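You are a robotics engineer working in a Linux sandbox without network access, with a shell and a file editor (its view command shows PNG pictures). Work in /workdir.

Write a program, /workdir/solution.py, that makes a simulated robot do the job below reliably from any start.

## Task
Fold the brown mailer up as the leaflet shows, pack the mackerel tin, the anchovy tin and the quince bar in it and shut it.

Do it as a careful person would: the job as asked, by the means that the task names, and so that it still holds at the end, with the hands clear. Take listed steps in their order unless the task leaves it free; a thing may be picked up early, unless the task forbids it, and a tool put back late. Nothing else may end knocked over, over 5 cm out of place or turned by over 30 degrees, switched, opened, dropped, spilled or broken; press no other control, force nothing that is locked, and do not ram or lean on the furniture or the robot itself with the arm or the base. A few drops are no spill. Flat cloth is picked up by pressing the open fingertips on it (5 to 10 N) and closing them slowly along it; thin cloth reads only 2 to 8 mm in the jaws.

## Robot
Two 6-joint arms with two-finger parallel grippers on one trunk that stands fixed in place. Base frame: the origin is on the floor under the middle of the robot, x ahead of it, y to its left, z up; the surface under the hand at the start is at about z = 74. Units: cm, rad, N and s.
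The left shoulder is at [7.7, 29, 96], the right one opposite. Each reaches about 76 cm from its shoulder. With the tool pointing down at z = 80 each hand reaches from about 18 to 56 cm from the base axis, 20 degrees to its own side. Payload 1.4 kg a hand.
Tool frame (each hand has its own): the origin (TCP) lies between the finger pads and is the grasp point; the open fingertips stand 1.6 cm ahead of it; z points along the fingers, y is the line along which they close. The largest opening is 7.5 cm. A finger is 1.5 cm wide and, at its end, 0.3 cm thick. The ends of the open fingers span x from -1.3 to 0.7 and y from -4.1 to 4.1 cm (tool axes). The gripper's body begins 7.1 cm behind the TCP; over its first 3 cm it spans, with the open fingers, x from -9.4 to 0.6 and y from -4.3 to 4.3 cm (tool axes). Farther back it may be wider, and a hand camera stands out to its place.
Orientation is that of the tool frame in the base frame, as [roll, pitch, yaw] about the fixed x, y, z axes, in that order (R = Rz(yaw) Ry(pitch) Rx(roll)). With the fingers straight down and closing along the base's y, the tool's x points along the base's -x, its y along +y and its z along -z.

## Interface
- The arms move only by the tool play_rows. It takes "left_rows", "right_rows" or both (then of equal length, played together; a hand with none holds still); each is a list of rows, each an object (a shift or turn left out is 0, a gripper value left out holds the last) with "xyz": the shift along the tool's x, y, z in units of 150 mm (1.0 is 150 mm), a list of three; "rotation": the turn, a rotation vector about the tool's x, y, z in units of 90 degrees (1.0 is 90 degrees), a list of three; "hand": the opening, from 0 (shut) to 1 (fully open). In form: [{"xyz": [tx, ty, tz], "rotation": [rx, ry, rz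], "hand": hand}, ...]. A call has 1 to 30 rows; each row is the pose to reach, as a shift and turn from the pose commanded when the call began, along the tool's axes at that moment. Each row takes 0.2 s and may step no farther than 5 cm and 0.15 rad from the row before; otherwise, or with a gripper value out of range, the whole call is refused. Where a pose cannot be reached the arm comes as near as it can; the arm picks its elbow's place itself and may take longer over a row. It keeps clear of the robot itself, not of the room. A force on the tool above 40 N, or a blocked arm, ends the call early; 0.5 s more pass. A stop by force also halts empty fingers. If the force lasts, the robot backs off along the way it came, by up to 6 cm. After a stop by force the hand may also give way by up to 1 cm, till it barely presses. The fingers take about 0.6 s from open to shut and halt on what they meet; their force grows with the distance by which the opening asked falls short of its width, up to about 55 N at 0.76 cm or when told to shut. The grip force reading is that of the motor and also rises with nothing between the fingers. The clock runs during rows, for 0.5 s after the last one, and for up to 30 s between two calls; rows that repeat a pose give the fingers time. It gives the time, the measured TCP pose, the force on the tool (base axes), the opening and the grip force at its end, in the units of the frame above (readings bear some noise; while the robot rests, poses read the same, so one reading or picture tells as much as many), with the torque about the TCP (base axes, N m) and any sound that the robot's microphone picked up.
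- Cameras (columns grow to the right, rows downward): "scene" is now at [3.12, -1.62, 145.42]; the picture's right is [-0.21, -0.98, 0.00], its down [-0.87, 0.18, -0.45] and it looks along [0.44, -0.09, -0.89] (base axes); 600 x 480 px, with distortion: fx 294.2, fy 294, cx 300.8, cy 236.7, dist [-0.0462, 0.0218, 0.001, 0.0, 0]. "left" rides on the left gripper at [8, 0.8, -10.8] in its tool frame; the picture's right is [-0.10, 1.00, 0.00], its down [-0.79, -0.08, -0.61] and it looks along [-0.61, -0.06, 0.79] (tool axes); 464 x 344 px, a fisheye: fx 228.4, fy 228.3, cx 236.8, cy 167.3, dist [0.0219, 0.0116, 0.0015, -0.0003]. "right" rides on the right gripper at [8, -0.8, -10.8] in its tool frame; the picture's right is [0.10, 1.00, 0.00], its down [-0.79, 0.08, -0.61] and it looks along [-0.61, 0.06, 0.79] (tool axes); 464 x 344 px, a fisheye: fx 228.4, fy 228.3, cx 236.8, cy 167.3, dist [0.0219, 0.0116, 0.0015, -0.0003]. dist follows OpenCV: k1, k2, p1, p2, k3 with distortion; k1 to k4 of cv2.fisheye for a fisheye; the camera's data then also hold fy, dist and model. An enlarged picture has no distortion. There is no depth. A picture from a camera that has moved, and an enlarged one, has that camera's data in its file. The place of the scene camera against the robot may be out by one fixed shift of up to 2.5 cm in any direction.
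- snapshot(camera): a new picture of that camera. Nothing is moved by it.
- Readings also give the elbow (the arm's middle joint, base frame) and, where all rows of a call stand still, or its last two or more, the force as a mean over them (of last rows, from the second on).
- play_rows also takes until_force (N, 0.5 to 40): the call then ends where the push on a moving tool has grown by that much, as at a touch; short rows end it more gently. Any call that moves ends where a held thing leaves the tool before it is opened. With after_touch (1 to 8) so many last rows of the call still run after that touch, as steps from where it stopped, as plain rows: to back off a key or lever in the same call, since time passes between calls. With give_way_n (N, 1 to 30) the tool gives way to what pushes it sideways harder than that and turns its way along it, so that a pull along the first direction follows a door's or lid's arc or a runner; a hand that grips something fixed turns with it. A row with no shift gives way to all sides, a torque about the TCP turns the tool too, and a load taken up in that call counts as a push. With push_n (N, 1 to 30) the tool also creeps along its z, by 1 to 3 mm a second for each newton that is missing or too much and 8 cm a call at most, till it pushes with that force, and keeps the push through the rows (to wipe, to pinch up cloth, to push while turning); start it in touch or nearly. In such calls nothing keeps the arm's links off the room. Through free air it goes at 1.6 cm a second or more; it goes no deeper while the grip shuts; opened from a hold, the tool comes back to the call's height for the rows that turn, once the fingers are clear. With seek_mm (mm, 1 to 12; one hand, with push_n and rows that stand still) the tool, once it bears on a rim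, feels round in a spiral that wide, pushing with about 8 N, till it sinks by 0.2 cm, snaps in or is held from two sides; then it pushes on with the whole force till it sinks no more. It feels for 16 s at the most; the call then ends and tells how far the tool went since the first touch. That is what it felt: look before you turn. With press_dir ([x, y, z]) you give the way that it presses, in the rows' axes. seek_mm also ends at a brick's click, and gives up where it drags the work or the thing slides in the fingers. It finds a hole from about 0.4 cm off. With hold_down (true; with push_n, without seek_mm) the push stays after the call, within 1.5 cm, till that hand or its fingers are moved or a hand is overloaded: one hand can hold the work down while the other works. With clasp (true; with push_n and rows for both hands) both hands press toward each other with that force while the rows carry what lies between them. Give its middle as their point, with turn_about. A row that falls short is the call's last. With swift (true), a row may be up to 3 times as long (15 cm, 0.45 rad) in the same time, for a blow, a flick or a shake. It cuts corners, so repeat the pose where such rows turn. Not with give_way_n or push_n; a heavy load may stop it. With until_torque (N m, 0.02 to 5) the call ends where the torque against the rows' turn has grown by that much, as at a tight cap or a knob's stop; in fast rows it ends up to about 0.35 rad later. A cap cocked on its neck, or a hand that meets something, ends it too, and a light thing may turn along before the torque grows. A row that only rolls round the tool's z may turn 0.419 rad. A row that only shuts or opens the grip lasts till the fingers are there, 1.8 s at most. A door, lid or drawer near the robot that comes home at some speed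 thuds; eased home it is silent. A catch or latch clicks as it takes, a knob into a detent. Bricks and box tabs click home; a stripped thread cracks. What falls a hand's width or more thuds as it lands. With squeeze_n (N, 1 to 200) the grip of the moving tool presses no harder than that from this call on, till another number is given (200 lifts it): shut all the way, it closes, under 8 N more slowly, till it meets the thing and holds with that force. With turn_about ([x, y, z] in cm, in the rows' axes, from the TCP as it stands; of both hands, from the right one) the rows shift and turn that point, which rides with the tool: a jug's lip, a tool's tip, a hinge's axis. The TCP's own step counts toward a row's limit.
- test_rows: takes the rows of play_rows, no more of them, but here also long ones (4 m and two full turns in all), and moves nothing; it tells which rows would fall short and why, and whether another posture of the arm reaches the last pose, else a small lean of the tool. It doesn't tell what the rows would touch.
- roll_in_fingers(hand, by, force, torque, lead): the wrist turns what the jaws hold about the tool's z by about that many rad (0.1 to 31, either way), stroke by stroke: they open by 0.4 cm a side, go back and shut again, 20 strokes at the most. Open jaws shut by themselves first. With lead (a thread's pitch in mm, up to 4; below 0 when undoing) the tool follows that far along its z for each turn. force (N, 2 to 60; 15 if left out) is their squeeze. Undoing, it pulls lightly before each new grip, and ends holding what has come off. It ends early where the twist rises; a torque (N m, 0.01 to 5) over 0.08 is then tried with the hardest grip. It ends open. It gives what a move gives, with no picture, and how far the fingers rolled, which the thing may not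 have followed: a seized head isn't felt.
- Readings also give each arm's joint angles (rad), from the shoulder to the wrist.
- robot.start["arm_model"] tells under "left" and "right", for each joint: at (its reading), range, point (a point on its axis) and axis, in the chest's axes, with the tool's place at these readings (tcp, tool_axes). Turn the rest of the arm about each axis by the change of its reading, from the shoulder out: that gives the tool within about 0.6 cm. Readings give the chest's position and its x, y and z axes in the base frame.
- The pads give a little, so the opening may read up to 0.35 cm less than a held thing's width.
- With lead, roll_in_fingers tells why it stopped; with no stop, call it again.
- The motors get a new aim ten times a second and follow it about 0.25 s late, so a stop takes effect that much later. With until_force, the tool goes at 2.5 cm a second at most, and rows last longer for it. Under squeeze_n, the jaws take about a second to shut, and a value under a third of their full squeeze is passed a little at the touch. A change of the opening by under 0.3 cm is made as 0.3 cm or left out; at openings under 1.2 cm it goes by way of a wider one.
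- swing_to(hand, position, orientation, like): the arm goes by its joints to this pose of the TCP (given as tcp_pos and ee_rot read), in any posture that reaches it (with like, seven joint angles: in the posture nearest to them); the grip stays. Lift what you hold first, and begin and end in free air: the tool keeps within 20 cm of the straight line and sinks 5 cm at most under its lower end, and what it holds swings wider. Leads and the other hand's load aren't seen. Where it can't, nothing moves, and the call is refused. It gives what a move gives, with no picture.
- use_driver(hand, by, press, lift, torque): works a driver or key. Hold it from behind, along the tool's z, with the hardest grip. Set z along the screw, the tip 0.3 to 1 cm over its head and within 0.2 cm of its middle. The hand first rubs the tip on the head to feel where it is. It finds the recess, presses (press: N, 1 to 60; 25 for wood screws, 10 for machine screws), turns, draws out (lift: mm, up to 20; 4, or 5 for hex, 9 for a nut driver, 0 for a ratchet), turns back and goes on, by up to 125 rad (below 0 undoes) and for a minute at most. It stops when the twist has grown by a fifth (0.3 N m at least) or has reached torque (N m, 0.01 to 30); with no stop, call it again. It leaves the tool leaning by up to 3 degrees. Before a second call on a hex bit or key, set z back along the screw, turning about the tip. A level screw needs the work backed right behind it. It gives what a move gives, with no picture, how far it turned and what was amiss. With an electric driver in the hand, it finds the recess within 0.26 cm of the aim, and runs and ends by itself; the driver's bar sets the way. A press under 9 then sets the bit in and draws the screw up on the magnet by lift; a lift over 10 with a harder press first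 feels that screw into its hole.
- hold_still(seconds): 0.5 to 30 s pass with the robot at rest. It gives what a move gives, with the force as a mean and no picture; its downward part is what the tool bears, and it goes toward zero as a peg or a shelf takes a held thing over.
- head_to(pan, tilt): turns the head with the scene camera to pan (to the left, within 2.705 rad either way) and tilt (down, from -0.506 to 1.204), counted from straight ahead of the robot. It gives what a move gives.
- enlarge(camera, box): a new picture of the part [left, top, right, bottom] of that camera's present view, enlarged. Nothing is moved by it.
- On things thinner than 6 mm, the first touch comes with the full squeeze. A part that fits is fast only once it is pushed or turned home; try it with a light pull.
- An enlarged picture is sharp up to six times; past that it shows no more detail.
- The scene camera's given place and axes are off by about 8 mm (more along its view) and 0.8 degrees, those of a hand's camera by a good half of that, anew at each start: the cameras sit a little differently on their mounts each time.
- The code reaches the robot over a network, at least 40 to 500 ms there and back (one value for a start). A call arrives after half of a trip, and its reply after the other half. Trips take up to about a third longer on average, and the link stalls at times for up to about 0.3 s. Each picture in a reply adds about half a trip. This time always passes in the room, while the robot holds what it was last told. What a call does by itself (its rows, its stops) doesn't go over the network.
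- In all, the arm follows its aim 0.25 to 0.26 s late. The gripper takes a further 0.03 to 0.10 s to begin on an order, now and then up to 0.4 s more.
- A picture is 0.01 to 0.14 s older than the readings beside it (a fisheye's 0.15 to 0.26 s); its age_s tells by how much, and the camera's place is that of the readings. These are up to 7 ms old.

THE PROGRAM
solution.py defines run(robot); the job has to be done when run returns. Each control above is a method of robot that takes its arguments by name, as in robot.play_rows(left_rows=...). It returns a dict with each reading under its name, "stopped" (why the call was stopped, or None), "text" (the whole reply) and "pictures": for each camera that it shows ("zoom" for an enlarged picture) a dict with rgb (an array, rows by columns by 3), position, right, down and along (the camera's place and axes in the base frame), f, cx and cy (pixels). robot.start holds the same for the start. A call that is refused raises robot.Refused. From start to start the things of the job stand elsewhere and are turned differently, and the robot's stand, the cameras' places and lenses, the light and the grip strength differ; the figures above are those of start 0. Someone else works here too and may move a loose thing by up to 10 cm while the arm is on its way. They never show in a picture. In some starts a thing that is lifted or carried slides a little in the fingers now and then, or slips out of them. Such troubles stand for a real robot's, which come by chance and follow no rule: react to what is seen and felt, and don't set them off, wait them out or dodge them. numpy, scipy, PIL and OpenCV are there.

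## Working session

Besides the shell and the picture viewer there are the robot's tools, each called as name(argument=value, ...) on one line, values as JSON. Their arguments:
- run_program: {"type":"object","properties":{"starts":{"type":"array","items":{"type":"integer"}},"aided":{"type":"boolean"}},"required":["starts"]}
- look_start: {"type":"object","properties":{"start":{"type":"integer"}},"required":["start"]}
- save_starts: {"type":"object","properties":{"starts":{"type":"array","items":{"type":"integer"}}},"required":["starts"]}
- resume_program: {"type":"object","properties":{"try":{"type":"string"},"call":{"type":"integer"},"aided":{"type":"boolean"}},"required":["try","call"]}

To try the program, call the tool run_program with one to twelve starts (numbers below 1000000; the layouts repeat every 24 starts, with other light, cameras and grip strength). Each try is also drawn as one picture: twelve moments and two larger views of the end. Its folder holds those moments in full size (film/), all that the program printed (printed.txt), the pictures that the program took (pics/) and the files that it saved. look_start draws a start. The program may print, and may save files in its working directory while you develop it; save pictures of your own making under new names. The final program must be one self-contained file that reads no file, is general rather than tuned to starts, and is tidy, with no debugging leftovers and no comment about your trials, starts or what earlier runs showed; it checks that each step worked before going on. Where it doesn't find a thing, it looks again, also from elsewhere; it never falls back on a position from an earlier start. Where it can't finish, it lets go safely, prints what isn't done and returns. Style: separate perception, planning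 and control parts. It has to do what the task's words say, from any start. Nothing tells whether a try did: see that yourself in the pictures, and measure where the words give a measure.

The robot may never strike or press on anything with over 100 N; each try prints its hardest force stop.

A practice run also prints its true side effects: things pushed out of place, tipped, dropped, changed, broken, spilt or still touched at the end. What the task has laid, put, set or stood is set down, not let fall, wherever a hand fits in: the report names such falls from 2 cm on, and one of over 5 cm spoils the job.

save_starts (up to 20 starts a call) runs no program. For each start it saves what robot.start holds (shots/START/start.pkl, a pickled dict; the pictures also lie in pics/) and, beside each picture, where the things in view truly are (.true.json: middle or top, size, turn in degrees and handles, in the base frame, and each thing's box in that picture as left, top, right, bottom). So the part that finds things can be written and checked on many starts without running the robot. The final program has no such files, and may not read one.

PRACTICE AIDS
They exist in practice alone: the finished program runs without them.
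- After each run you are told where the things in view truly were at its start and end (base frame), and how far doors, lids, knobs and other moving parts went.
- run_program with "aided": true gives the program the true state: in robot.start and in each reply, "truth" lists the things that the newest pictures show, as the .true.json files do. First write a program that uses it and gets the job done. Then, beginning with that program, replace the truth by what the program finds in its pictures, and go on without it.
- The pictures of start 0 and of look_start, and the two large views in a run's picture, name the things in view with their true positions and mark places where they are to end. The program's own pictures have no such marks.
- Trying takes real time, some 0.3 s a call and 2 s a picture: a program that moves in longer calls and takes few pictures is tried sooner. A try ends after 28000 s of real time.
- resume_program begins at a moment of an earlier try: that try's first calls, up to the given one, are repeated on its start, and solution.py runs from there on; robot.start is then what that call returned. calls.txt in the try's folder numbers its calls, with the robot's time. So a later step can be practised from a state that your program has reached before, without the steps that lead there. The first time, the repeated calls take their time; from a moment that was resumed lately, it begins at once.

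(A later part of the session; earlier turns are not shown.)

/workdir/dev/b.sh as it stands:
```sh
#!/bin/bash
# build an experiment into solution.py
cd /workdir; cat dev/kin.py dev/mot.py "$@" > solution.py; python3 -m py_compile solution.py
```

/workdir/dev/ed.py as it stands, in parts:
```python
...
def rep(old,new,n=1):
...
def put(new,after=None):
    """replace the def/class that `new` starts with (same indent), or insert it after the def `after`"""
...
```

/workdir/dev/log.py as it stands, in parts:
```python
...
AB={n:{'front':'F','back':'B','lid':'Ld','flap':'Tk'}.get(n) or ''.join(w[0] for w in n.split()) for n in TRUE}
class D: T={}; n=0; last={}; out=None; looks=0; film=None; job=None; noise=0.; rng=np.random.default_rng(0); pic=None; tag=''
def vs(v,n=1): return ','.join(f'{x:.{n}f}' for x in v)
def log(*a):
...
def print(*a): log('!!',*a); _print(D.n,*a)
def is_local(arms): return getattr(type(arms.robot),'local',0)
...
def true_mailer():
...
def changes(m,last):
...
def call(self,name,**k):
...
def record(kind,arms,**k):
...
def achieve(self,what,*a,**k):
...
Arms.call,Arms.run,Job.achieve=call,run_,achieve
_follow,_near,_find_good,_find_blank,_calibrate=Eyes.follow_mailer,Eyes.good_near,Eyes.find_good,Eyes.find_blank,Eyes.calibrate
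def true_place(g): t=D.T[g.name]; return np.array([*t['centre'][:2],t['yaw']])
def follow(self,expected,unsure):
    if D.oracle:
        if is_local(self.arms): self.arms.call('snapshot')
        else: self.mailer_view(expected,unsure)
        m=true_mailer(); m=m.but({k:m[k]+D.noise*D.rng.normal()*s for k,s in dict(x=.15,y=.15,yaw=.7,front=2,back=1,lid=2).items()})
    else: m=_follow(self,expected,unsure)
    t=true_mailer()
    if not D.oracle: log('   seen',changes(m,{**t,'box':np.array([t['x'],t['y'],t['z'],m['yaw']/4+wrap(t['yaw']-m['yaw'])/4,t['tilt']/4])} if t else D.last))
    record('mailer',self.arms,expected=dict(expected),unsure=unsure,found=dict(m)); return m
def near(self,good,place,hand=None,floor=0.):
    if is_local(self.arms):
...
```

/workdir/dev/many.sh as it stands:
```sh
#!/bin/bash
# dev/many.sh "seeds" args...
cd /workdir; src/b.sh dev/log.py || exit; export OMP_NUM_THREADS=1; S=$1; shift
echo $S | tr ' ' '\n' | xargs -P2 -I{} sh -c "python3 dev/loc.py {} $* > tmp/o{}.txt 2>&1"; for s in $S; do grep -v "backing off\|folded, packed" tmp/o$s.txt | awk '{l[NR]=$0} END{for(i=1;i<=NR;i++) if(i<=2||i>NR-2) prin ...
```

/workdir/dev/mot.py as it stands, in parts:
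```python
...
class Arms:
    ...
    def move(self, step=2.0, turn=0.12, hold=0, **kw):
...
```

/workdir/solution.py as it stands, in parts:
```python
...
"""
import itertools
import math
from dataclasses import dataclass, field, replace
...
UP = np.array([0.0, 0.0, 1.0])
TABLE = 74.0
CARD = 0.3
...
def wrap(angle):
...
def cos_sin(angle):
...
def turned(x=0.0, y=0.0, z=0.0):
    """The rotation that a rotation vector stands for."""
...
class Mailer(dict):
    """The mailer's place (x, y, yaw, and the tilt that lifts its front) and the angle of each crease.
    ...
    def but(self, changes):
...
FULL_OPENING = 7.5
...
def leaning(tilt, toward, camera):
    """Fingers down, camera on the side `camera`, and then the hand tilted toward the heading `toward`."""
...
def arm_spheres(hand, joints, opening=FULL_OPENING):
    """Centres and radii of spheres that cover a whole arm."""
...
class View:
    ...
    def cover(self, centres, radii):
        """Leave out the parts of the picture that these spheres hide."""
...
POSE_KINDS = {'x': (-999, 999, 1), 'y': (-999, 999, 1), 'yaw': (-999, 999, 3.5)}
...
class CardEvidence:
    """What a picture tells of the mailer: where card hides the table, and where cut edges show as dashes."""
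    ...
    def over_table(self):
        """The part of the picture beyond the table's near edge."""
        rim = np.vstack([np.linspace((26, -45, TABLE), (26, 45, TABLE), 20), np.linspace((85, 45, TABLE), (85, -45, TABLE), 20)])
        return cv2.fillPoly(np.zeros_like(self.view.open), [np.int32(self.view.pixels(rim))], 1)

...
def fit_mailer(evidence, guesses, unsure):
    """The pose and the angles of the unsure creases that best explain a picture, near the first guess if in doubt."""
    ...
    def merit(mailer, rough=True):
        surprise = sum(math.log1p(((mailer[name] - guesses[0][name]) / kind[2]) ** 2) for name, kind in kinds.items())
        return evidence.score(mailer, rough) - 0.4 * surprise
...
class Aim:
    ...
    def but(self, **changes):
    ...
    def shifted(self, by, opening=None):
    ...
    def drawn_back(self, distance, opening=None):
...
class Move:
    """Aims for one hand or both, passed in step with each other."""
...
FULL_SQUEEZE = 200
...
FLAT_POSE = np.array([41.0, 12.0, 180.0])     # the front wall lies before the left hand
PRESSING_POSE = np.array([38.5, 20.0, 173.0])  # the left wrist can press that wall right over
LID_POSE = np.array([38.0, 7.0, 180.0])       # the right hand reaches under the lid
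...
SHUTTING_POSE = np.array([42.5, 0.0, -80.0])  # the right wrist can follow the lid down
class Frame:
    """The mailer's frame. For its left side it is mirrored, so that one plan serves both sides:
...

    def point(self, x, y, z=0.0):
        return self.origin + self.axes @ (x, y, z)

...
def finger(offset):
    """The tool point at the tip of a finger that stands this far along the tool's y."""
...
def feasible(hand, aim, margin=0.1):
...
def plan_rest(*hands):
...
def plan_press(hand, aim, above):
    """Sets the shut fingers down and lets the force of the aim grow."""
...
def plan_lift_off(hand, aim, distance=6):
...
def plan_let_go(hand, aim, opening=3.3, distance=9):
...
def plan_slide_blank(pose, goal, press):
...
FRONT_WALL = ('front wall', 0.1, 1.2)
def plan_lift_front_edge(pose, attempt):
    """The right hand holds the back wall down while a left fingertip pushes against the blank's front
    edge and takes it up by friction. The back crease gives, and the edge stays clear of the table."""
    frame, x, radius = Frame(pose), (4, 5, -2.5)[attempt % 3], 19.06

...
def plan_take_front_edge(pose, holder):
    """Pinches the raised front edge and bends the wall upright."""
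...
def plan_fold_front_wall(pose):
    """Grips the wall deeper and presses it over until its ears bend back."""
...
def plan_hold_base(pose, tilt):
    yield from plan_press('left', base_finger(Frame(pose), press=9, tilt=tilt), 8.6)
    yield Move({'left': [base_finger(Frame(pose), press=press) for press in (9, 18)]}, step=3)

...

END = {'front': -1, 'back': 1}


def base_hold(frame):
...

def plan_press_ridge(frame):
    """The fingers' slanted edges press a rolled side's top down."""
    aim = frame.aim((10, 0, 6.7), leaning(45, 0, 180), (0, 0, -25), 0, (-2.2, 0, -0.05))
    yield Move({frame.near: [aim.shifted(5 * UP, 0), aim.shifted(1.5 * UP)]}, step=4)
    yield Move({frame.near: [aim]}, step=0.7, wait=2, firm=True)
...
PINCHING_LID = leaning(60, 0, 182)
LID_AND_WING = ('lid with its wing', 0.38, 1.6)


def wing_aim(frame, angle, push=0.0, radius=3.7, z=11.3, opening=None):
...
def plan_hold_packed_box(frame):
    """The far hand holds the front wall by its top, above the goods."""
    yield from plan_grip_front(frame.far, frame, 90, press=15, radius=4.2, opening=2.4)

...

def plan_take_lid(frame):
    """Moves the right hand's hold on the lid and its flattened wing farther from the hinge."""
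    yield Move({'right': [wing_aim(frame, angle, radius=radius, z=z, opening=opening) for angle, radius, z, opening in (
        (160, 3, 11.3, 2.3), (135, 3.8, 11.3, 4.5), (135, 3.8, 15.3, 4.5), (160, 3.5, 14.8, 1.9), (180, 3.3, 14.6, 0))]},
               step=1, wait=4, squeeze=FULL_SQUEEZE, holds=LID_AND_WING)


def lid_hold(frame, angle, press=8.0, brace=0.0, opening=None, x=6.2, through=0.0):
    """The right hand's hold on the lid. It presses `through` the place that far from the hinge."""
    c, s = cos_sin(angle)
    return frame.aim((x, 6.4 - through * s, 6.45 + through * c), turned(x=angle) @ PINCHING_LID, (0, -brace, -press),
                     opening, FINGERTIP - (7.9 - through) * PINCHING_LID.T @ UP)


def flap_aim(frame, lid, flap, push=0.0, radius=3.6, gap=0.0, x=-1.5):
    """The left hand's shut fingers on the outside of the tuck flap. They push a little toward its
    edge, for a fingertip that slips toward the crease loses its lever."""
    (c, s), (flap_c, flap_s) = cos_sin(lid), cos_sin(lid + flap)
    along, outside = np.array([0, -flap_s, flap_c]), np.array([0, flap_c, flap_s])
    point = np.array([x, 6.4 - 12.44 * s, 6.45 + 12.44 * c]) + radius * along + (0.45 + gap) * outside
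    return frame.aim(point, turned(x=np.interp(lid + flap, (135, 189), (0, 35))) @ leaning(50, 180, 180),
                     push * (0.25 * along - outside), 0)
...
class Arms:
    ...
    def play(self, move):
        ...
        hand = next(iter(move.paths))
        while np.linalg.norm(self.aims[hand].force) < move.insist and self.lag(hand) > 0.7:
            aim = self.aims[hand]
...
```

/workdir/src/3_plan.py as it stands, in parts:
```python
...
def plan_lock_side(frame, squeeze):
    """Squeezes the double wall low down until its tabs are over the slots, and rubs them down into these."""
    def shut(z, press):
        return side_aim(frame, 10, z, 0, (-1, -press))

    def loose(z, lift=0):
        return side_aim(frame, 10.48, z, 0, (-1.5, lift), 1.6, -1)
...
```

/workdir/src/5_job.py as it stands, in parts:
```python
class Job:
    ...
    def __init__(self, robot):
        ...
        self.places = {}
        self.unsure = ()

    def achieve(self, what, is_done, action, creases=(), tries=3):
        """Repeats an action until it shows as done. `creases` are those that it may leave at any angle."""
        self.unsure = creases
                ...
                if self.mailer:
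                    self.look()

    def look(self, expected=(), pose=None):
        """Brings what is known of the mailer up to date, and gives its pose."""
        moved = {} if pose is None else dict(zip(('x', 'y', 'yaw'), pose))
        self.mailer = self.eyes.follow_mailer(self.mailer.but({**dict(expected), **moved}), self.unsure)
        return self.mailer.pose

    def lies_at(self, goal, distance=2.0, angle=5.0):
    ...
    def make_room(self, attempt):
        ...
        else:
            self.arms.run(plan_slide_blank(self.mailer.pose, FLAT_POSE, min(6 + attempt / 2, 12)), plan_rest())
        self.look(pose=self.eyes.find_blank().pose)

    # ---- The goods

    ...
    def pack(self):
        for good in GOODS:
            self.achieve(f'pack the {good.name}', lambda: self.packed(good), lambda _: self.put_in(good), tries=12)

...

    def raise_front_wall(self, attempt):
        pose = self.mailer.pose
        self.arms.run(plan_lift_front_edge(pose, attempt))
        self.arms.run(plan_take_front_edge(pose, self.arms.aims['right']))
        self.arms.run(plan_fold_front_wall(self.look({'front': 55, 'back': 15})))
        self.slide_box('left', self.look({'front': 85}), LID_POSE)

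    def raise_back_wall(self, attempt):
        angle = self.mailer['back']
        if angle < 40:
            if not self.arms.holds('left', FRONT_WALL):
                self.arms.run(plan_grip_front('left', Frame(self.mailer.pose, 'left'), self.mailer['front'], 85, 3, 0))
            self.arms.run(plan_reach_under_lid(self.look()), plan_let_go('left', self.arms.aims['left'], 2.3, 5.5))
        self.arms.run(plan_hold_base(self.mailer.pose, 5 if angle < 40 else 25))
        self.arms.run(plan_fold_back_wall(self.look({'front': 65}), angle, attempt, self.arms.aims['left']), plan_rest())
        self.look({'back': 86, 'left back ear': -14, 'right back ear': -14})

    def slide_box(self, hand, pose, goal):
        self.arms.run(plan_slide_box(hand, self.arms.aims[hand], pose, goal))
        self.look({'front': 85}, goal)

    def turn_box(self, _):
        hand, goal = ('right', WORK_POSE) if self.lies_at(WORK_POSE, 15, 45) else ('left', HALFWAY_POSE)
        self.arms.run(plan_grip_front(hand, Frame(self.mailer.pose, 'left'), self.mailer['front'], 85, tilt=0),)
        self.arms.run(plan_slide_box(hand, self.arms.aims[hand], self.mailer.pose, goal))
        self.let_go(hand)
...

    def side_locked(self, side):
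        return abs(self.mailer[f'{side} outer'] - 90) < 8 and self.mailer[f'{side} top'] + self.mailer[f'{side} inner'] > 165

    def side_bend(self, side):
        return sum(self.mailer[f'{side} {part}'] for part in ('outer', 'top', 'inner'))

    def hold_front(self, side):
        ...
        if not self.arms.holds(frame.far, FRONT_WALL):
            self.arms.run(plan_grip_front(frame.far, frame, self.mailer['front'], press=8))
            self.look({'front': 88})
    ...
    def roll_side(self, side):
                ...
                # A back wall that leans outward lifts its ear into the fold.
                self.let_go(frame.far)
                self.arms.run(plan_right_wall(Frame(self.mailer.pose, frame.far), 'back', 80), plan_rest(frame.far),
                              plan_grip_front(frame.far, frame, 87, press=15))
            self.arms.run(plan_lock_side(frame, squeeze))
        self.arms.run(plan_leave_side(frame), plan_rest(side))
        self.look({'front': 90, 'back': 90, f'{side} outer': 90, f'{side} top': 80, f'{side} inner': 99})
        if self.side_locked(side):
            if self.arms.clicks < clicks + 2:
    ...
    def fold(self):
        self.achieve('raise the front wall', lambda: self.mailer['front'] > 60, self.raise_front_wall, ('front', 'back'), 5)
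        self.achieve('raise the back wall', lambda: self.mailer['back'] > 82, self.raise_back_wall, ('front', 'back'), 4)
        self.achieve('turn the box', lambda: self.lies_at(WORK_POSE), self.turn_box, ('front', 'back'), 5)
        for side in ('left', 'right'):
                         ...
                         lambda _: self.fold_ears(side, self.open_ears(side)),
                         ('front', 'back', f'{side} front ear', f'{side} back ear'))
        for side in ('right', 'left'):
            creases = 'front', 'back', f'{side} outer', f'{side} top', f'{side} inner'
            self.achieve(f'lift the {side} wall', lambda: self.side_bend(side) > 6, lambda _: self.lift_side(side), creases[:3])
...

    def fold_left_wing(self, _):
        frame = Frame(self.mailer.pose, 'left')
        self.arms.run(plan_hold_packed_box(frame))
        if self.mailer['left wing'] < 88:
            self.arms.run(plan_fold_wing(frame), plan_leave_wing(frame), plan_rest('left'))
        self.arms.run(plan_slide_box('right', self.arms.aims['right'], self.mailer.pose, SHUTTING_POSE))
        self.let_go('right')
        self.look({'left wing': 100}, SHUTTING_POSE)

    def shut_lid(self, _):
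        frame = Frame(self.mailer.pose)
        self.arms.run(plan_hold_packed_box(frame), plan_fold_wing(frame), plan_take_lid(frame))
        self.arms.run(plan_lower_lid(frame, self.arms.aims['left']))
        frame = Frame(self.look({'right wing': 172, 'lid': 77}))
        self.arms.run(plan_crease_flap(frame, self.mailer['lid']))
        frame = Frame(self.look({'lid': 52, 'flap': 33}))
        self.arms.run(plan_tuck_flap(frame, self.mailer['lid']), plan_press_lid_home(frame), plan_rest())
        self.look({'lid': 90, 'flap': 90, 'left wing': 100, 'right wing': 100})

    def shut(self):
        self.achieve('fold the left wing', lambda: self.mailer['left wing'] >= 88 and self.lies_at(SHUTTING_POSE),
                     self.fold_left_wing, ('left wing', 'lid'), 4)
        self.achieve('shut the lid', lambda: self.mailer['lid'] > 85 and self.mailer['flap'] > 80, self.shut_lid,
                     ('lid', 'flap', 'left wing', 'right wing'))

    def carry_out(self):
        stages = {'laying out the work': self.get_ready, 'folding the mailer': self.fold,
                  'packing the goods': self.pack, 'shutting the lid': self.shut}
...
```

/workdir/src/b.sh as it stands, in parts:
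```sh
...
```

```bash
cd /workdir && cat > tmp/e.py <<'E'
from ed import *
# planning
rep('''    def point(self, x, y, z=0.0):
        return self.origin''','''    def tilted(self, tilt):
        """The frame of a base that is lifted at its front."""
        frame = copy.copy(self)
        frame.origin, frame.axes = self.origin + 6.4 * cos_sin(tilt)[1] * UP, self.axes @ turned(x=-tilt)
        return frame

    def point(self, x, y, z=0.0):
        return self.origin''')
rep("import itertools\n","import copy\nimport itertools\n")
put('''
def front_grip(frame, angle, radius=3.2, press=0.0, opening=None, lean=26):
    """The far hand's hold on the standing front wall, leaning away from the other hand."""
    c, s = cos_sin(angle)
    return frame.aim((-3.3, -6.4 - radius * c, CARD / 2 + radius * s), turned(x=90 - angle) @ leaning(lean, 180, 180),
                     (0, 0, -press), opening)
''')
put('''
def plan_grip_front(hand, frame, mailer, upright=90, press=0, lean=26, radius=3.2, opening=3.8):
    """Takes the front wall as it stands and brings it to the angle `upright`, with the base on the table."""
    def at(height, width):
        return front_grip(frame.tilted(mailer['tilt']), mailer['front'], height, 0, width, lean)

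    yield Move({hand: [at(12, 4.4), at(8, 4.4), at(5.2, 4.4), at(radius, opening)]}, step=3)
    yield Move({hand: [at(radius, 0)]}, wait=4, squeeze=FULL_SQUEEZE, holds=FRONT_WALL)
    yield Move({hand: [front_grip(frame, upright, radius, press, 0, lean)]}, step=1.5, holds=FRONT_WALL)
''')
rep("plan_grip_front(frame.far, frame, 90, press=15,","plan_grip_front(frame.far, frame, Mailer(front=90), press=15,")
rep("(4, 5, -2.5)[attempt % 3]","(5, 4, -2.5, 6)[attempt % 4]")
rep("for press in (9, 18)]}, step=3)","for press in (9, 9, 17)]}, turn=5)")
rep('''def plan_press_ridge(frame):
    """The fingers' slanted edges press a rolled side's top down."""
    aim = frame.aim((10, 0, 6.7), leaning(45, 0, 180), (0, 0, -25), 0, (-2.2, 0, -0.05))
''','''def ridge_aim(frame, press, y=0.0):
    """The fingers' slanted edges on a rolled side's top."""
    return frame.aim((10, y, 6.7), leaning(45, 0, 180), (0, 0, -press), 0, (-2.2, 0, -0.05))


def plan_press_ridge(frame):
    aim = ridge_aim(frame, 25)
''')
put('''
def wing_aim(frame, angle, push=0.0, radius=3.7, height=4.85, opening=None, lid=0.0):
    """The front finger on the outside of a wing, that high up the lid; the other finger passes behind the lid."""
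    c, s = cos_sin(angle)
    along, outside, swung = np.array([c, -s, 0]), np.array([s, c, 0]), turned(x=lid)
    if opening is None:
        opening = np.interp(angle, (0, 60, 100, 150), (0, 6, 6, 4))
    rotation = turned(z=np.interp(angle, (40, 120), (-20, 0))) @ leaning(60, 0, np.interp(angle, (60, 140), (205, 182)))
    return frame.aim((9.2, 6.4, 6.45) + swung @ (height * UP + radius * along + 0.3 * outside), swung @ rotation,
                     push * swung @ (0.2 * along - outside), opening, finger(-opening / 2))
''')
put('''
def plan_fold_wing(frame, wing):
    """Pushes a wing round from the angle at which it stands, and squeezes it flat against the lid."""
    def at(angle, push=0.0, **kwargs):
        return wing_aim(frame, angle, push * (wing < 15 or angle > wing + 20), **kwargs)

    yield Move({frame.near: [at(0, radius=11, height=8.5), at(-25, radius=9, height=6.5), at(-35, radius=4.7)]}, step=3)
    for angles, push, most in (((-5, 10, 25, 40), 4.5, 11), ((60,), 4.2, 7), ((80,), 4, 7), ((100, 115, 130, 145), 3.5, 7)):
        yield Move({frame.near: [at(angle, push) for angle in angles]}, step=1, insist=most)
    yield Move({frame.near: [at(160, radius=3.3, opening=1.9), at(180, radius=2.5, opening=0)]}, wait=15, squeeze=30,
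               holds=LID_AND_WING)
''')
put('''
def plan_take_lid(frame):
    """Moves the right hand's hold on the lid and its flattened wing farther from the hinge."""
    yield Move({'right': [wing_aim(frame, angle, 0, radius, height, opening) for angle, radius, height, opening in (
        (160, 3, 4.85, 2.3), (135, 3.8, 4.85, 4.5), (135, 3.8, 8.85, 4.5), (160, 3.5, 8.35, 1.9), (180, 3.3, 8.15, 0))]},
               step=1, wait=4, squeeze=FULL_SQUEEZE, holds=LID_AND_WING)
    yield Move({'right': [lid_hold(frame, 0)]})
    yield from plan_let_go('left', front_grip(frame, 90, 4.2), 2, 6)


def plan_retake_lid(frame, lid):
    """Takes a lid that has sprung back ajar, while the left fingers stand beside the box as a stop."""
    stop = frame.aim((-11.3, -1, 2.5), leaning(20, 180, 180), opening=0)
    yield Move({'left': [stop.drawn_back(12, 0), stop.shifted(frame.axes @ (-2, 0, 0)), stop]}, step=3)
    beside = wing_aim(frame, 80, 0, 3.4, 9.5, 6, lid)
    yield Move({'right': [beside.drawn_back(8, 6), beside]}, step=3)
    yield Move({'right': [wing_aim(frame, angle, push, 3.6, height, opening, lid) for angle, push, height, opening in (
        (135, 2.5, 9, 4.5), (160, 2.5, 8.5, 1.9), (180, 0, 8.3, 0))], 'left': [stop.but(force=frame.axes @ (1.5, 0, 0))]},
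               step=1, wait=4, squeeze=FULL_SQUEEZE, holds=LID_AND_WING)
    yield Move({'left': [stop, stop.drawn_back(12)], 'right': [lid_hold(frame, lid)]})
''')
put('''
def plan_lower_lid(frame, lid):
    """Bends the lid down until the finger under it rests on the side wall."""
    yield Move({'left': [flap_aim(frame, 60, 0, gap=3, x=-20)]}, step=3)
    yield Move({'right': [lid_hold(frame, angle, 7) for angle in range(10, 71, 10) if angle > lid]
                + [lid_hold(frame, LID_ON_FINGER, 8, through=6)]}, holds=LID_AND_WING)
''')
rep("LID_AND_WING = ('lid with its wing', 0.38, 1.6)\n","LID_AND_WING = ('lid with its wing', 0.38, 1.6)\nLID_ON_FINGER, LID_FOR_TUCKING = 77, 52\n")
put('''
def plan_crease_flap(frame, flap):
    """Bends a flap that is still straight down in front of the box, and raises the lid until its edge clears the wall."""
    def at(angle, push=0.0, gap=0.0, lid=LID_ON_FINGER):
        return flap_aim(frame, lid, angle, push, 3.9, gap)

    yield Move({'left': [at(0, gap=3)]}, step=3)
    if flap < 20:
        for angle, push in ((4, 1.5), (17, 6), (30, 6), (45, 6), (62, 6)):
            yield Move({'left': [at(angle, push)]}, step=1, insist=1.8 * push)
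        yield Move({'left': [at(40), at(10, gap=1)]})
    yield Move({'right': [lid_hold(frame, lid, 5) for lid in (65, 50)], 'left': [at(10, 0, 1.5, lid) for lid in (65, 50)]},
               holds=LID_AND_WING)
''')
put('''
def plan_tuck_flap(frame, flap):
    """Folds the flap past the square and keeps it so while the lid comes down, until its edge is inside."""
    for angle, push in [(flap + 10, 1)] + [(angle, 6) for angle in (55, 70, 85, 100, 120) if angle > flap + 20]:
        yield Move({'left': [flap_aim(frame, LID_FOR_TUCKING + 2, angle, push, 4)], 'right': [lid_hold(frame, 50, 7, angle / 25)]},
                   step=1, insist=push + 3)
    lids = (56, 62, 68, 74)
    yield Move({'left': [flap_aim(frame, lid, 118, 5.5, 3.3) for lid in lids], 'right': [lid_hold(frame, lid, 8, 5) for lid in lids]},
               step=1)
''')
put('''
def plan_push_lid_down(frame, lid):
    """For a lid whose flap is inside already."""
    yield from plan_press('right', lid_top_aim(frame, 'right', 10, lid, 3), 4)
    yield Move({'right': [lid_top_aim(frame, 'right', 10, 91, 12)]}, step=1, wait=2)
    yield from plan_lift_off('right', lid_top_aim(frame, 'right', 10, 90))


def side_view_aim(frame):
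    """From here the left hand's camera shows the lid against the table."""
    return frame.aim((-19, -1, 24), leaning(40, 180, 180), opening=FULL_OPENING)
''',after='plan_press_lid_home')
# control
rep("while np.linalg.norm(self.aims[hand].force) < move.insist and","while 0 < np.linalg.norm(self.aims[hand].force) < move.insist and")
put('''
    def follow_lid(self, mailer):
        """Measures the lid and its flap from the side. From above, a lid that is ajar looks much like a shut one."""
        self.arms.play(Move({'left': [side_view_aim(Frame(mailer.pose))]}, step=4.5, wait=2))
        view = self.hand_view('left')[0]
        self.hide_arm(view, 'right')
        self.hide_arm(view, 'left', fingers_only=True)
        self.arms.run(plan_rest('left'))
        guesses = [mailer.but({'lid': lid, 'flap': flap, 'right wing': 100}) for lid, flap in ((90, 90), (55, 10), (55, 60))]
        found = fit_mailer(CardEvidence(view, mailer), guesses, ('lid', 'flap'))
        return mailer.but({crease: found[crease] for crease in ('lid', 'flap', 'right wing')})
''',after='follow_mailer')
put('''
    def hide_arm(self, view, hand, fingers_only=False):
        errors = self.arms.errors[hand]
        centres, radii = arm_spheres(hand, self.arms.joints(hand) + errors.offsets, self.arms.opening(hand))
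        chosen = radii < (0.5 if fingers_only else np.inf)
        view.cover(centres[chosen] + errors.shift, radii[chosen])
''')
rep("np.linspace((26, -45, TABLE), (26, 45, TABLE), 20), np.linspace((85, 45, TABLE), (85, -45, TABLE), 20)","np.linspace((26, -60, TABLE), (26, 60, TABLE), 30), np.linspace((80, 60, TABLE), (80, -60, TABLE), 30)")
# job
put('''
    def look(self, expected=(), pose=None, unsure=None):
        """Brings what is known of the mailer up to date, and gives its pose."""
        moved = {} if pose is None else dict(zip(('x', 'y', 'yaw'), pose))
        guess, unsure = self.mailer.but({**dict(expected), **moved}), self.unsure if unsure is None else unsure
        unchanged = guess.but({name: self.mailer[name] for name in (*POSE_KINDS, *unsure)})
        self.mailer = self.eyes.follow_mailer([guess] + [unchanged] * (unchanged != guess), unsure)
        return self.mailer.pose

    def note(self, angles):
        self.mailer = self.mailer.but(angles)
''')
rep("((mailer[name] - guesses[0][name]) / kind[2])","(wrap(mailer[name] - guesses[0][name]) / kind[2])")
rep('''        else:
            self.arms.run(plan_slide_blank(self.mailer.pose, FLAT_POSE, min(6 + attempt / 2, 12)), plan_rest())
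        self.look(pose=self.eyes.find_blank().pose)
''','''            self.look()
        else:
            self.slide_blank(min(6 + attempt / 2, 12))

    def slide_blank(self, press):
        self.arms.run(plan_slide_blank(self.mailer.pose, FLAT_POSE, press), plan_rest())
        self.look(pose=self.eyes.find_blank().pose)
''')
put('''
    def raise_front_wall(self, attempt):
        if self.mailer['front'] > 35:
            self.grip_front('left', 56)
        elif self.lies_at(FLAT_POSE, 2.2, 7):
            pose = self.mailer.pose
            self.arms.run(plan_lift_front_edge(pose, attempt))
            self.arms.run(plan_take_front_edge(pose, self.arms.aims['right']))
        else:
            return self.slide_blank(9)
        self.arms.run(plan_fold_front_wall(self.look({'front': 50, 'back': 7, 'tilt': 8})))
        self.slide_box('left', self.look({'front': 85, 'back': 12, 'tilt': 2}, PRESSING_POSE), LID_POSE)

    def grip_front(self, hand, upright=85, press=0):
        self.arms.run(plan_grip_front(hand, Frame(self.mailer.pose, 'left'), self.mailer, upright, press, lean=0))
''')
put('''
    def raise_back_wall(self, attempt):
        angle = self.mailer['back']
        if angle < 40 or not self.lies_at(LID_POSE, 4, 10):
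            if not self.arms.holds('left', FRONT_WALL):
                self.grip_front('left', press=3)
                self.slide_box('left', self.look({'front': 85, 'tilt': 2}), LID_POSE)
            if angle < 40:
                self.arms.run(plan_reach_under_lid(self.mailer.pose))
            self.arms.run(plan_let_go('left', self.arms.aims['left'], 2.3, 5.5))
        self.arms.run(plan_hold_base(self.mailer.pose, 5 if angle < 40 else 25))
        self.note({'tilt': 0})
        pose = self.look({'front': 65}, unsure=WALLS)
        self.arms.run(plan_fold_back_wall(pose, angle, attempt, self.arms.aims['left']), plan_rest())
        self.look({'back': 86, 'left back ear': -14, 'right back ear': -14}, unsure=WALLS)
''')
rep("""self.look({'front': 85, 'back': 12, 'tilt': 2}, PRESSING_POSE)""","""self.look({'front': 85, 'back': 12, 'tilt': 2}, PRESSING_POSE)""")
rep('''        self.arms.run(plan_fold_front_wall(self.look({'front': 50, 'back': 7, 'tilt': 8})))
''','''        self.arms.run(plan_fold_front_wall(self.look({'front': 50, 'back': 7, 'tilt': 8})))
        self.note({'left front ear': -11, 'right front ear': -11})
''')
rep("""        self.arms.run(plan_grip_front(hand, Frame(self.mailer.pose, 'left'), self.mailer['front'], 85, tilt=0),)
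""","""        self.grip_front(hand)
""")
rep("END = {'front': -1, 'back': 1}\n","END = {'front': -1, 'back': 1}\nWALLS = tuple(END)\n")
put('''
    def side_locked(self, side):
        """Only a side whose tabs are in their slots stays upright by itself."""
        return self.mailer[f'{side} outer'] > 78
''')
rep("plan_grip_front(frame.far, frame, self.mailer['front'], press=8)","plan_grip_front(frame.far, frame, self.mailer, press=8)")
rep("plan_grip_front(frame.far, frame, 87, press=15)","plan_grip_front(frame.far, frame, Mailer(front=87), press=15)")
rep('''        self.look({'front': 90, 'back': 90, f'{side} outer': 90, f'{side} top': 80, f'{side} inner': 99})
''','''        locked = {f'{side} outer': 90, f'{side} top': 80, f'{side} inner': 99, f'{side} front ear': 90, f'{side} back ear': 90}
        self.look({'front': 90, 'back': 90, **locked})
''')
rep('''            self.let_go(frame.far)
            self.look()
''','''            self.let_go(frame.far)
            self.look(locked)
        if self.side_locked(side):
            self.note(locked)
''')
rep("self.raise_front_wall, ('front', 'back'), 5)","self.raise_front_wall, (*WALLS, 'tilt'), 10)")
rep("self.raise_back_wall, ('front', 'back'), 4)","self.raise_back_wall, (*WALLS, 'tilt'), 4)")
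rep("self.turn_box, ('front', 'back'), 5)","self.turn_box, WALLS, 5)")
rep("('front', 'back', f'{side} front ear', f'{side} back ear'))","(*WALLS, f'{side} front ear', f'{side} back ear'))\n            self.note({f'{side} {end} ear': 88 for end in END})")
rep("creases = 'front', 'back', f","creases = *WALLS, f")
rep("lambda _: self.put_in(good), tries=12)","lambda _: self.put_in(good), ('back',), 12)")
put('''
    def fold_left_wing(self, _):
        frame = Frame(self.mailer.pose, 'left')
        self.arms.run(plan_hold_packed_box(frame), plan_fold_wing(frame, self.mailer['left wing']))
        self.wing_pressed = True
        self.arms.run(plan_leave_wing(frame), plan_rest('left'))
        self.look({'left wing': 96})

    def place_for_shutting(self, _):
        if not self.arms.holds('right', FRONT_WALL):
            self.arms.run(plan_hold_packed_box(Frame(self.mailer.pose, 'left')))
        self.arms.run(plan_slide_box('right', self.arms.aims['right'], self.mailer.pose, SHUTTING_POSE))
        self.let_go('right')
        self.look(pose=SHUTTING_POSE)
''')
rep("        self.unsure = ()\n\n","        self.unsure = ()\n        self.wing_pressed = False\n\n")
put('''
    def lid_is_shut(self):
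        if self.mailer['lid'] > 25:
            self.mailer = self.eyes.follow_lid(self.mailer)
        return self.mailer['lid'] > 84

    def shut_lid(self, _):
        frame, lid = Frame(self.mailer.pose), self.mailer['lid']
        if lid > 70:
            self.arms.run(plan_push_lid_down(frame, lid))
        else:
            if lid > 25:
                self.arms.run(plan_retake_lid(frame, lid))
            else:
                self.arms.run(plan_hold_packed_box(frame), plan_fold_wing(frame, self.mailer['right wing']), plan_take_lid(frame))
            self.arms.run(plan_lower_lid(frame, lid))
            frame = Frame(self.look({'right wing': 172, 'lid': LID_ON_FINGER}, unsure=()))
            self.arms.run(plan_crease_flap(frame, self.mailer['flap']))
            frame = Frame(self.look({'lid': LID_FOR_TUCKING, 'flap': max(self.mailer['flap'], 25)}, unsure=()))
            self.arms.run(plan_tuck_flap(frame, self.mailer['flap']), plan_press_lid_home(frame))
        self.arms.run(plan_rest())
        self.look({'lid': 90, 'flap': 90, 'right wing': 100})
''',after='place_for_shutting')
s=open('/workdir/src/5_job.py').read(); i=s.rindex("    def shut_lid"); j=s.index("    def shut(self)"); open('/workdir/src/5_job.py','w').write(s[:i]+s[j:])
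put('''
    def shut(self):
        self.achieve('fold the left wing', lambda: self.wing_pressed and self.mailer['left wing'] > 78, self.fold_left_wing,
                     ('left wing', 'lid'), 4)
        self.achieve('place the box for shutting', lambda: self.lies_at(SHUTTING_POSE) and not self.arms.holds('right', FRONT_WALL),
                     self.place_for_shutting, ('lid',), 4)
        self.achieve('shut the lid', self.lid_is_shut, self.shut_lid, ('lid', 'flap', 'right wing'), 4)
''')
# dev add-on
rep('''def follow(self,expected,unsure):
    if D.oracle:
        if is_local(self.arms): self.arms.call('snapshot')
        else: self.mailer_view(expected,unsure)
        m=true_mailer(); m=m.but({k:m[k]+D.noise*D.rng.normal()*s for k,s in dict(x=.15,y=.15,yaw=.7,front=2,back=1,lid=2).items()})
    else: m=_follow(self,expected,unsure)
    t=true_mailer()
    if not D.oracle: log('   seen',changes(m,{**t,'box':np.array([t['x'],t['y'],t['z'],m['yaw']/4+wrap(t['yaw']-m['yaw'])/4,t['tilt']/4])} if t else D.last))
    record('mailer',self.arms,expected=dict(expected),unsure=unsure,found=dict(m)); return m
''','''def seen(m,unsure):
    t=true_mailer(); ks=[k for k in ('x','y','yaw',*unsure) if not t or abs(wrap(m[k]-t[k]))>dict(x=.8,y=.8,yaw=2,back=3).get(k,7)]
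    if ks: log('   seen',*[f"{AB.get(k,k)}={m[k]:.{int(len(k)<2)}f}" for k in ks])
def follow(self,guesses,unsure):
    if D.oracle:
        self.arms.call('snapshot'); t=true_mailer()
        return guesses[0].but({k:t[k]+D.noise*D.rng.normal()*dict(x=.15,y=.15,yaw=.5,back=1).get(k,2) for k in ('x','y','yaw',*unsure)})
    try: m=guesses[0]; m=_follow(self,guesses,unsure); seen(m,unsure); return m
    finally: record('mailer',self.arms,expected=dict(guesses[0]),unsure=unsure,found=dict(m))
_lid=Eyes.follow_lid
def follow_lid(self,m):
    if D.oracle: return follow(self,[m],('lid','flap'))
    f=_lid(self,m); log('   side view',vs([f['lid'],f['flap']])); return f
_hand_view=Eyes.hand_view
def hand_view(self,hand):
    v=_hand_view(self,hand)
    if D.tag=='shut the lid': record('lid',self.arms,place=v[0].place,expected=dict(D.job.mailer))
    return v
Eyes.follow_lid,Eyes.hand_view=follow_lid,hand_view
''')
E
./py tmp/e.py; src/b.sh dev/log.py; ./py -c "
import solution as S
for d in((0,0,0),(3,3,8),(-3,-3,-8),(-3,3,8),(3,-3,-8)): print(S.feasible('left',S.side_view_aim(S.Frame(S.SHUTTING_POSE+d))),end=' ')"; dev/many.sh "9 16 2 7"
```

```text
True True True True True Traceback (most recent call last):
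  File "/workdir/dev/loc.py", line 16, in <module>
                             ~~~~^^^^^^^^
TypeError: plan_lock_side.<locals>.shut() takes 1 positional argument but 2 were given
Traceback (most recent call last):
  File "/workdir/dev/loc.py", line 16, in <module>
TypeError: plan_lock_side.<locals>.shut() takes 1 positional argument but 2 were given
Traceback (most recent call last):
  File "/workdir/dev/loc.py", line 16, in <module>
TypeError: plan_lock_side.<locals>.shut() takes 1 positional argument but 2 were given
7 91 Trying to turn the box: the left fingers stand 0.09 cm apart, which does not fit the front wall.
7 292 Stopped: could not fold the left wing. Not done: shutting the lid.
7 530s worst 28 box 41.2,0.2,-88 F=85 B=86 Ld=-2 Tk=-0 lw=97 rw=-0 
```

```bash
cd /workdir && python - <<'E'
p=open('src/3_plan.py').read(); i=p.index("    def shut(self):"); j=p.index("    def loose(z"); new=p[i:j]
open('src/3_plan.py','w').write(p[:i]+"    def shut(z, press):\n        return side_aim(frame, 10, z, 0, (-1, -press))\n\n"+p[j:])
s=open('src/5_job.py').read(); i=s.index("    def shut(self):"); j=s.index("    def carry_out"); open('src/5_job.py','w').write(s[:i]+new+s[j:])
E
dev/lg 7 84 92 170; dev/many.sh "9 16 2 7"
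```

```text
84 fold_back_wall2 box 37.9,8.8,-179 F=77 Ld=-0 Tk=-1 |l 1.5,-20.0,8.3   l.root1>front:3 l.link>flap:2 l.body>flap:3
85 fold_back_wall3 F=74 B=165 Ld=-14 lbe=-68 rbe=-68 |r 0.7,0.6,1.8 d-0.8,-1.8,0.1
86 fold_back_wall4 B=97 Ld=-2 lbe=-34 rbe=-34 |r 1.1,18.7,7.4 d-0.4,-0.4,-0.7
87 rest0 |l 10.4,-32.9,19.7 |r 11.2,50.3,19.0 d-0.1,-0.4,-1.0
== turn the box (call 88, 159s)
89 grip_front0 |l 2.9,-7.1,3.7 d-0.4,-0.2,0.4 w3.77
90 grip_front1 F=80 |l 2.9,-7.0,3.7 w0.26
91 grip_front2 box 37.5,9.0,-178 F=86 B=90 lbe=-31 rbe=-30 |l 2.9,-6.6,3.6 w0.09
!! Trying to turn the box: the left fingers stand 0.09 cm apart, which does not fit the front wall.
9 172 Trying to lock the right wall: the right fingers stand 2.59 cm apart, which does not fit the double wall.
9 190 Trying to lock the right wall: the right fingers stand 3.77 cm apart, which does not fit the double wall.
9 235 Stopped: could not lock the right wall. Not done: folding the mailer, packing the goods, shutting the lid.
9 467s worst 36 box 42.1,5.3,-81 F=87 B=76 Ld=8 Tk=-0 lfe=94 lbe=87 lw=-0 lo=0 lt=0 li=-0 rbe=86 rw=65 ro=61 rt=38 ri=62 
16 569s worst 28 box 42.8,0.5,-85 F=85 lw=94 rw=97 
2 579s worst 29 box 42.2,1.2,-85 F=85 rw=94 
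7 91 Trying to turn the box: the left fingers stand 0.09 cm apart, which does not fit the front wall.
7 529s worst 28 box 42.2,2.1,-80 F=85 lw=94 rw=97 
```

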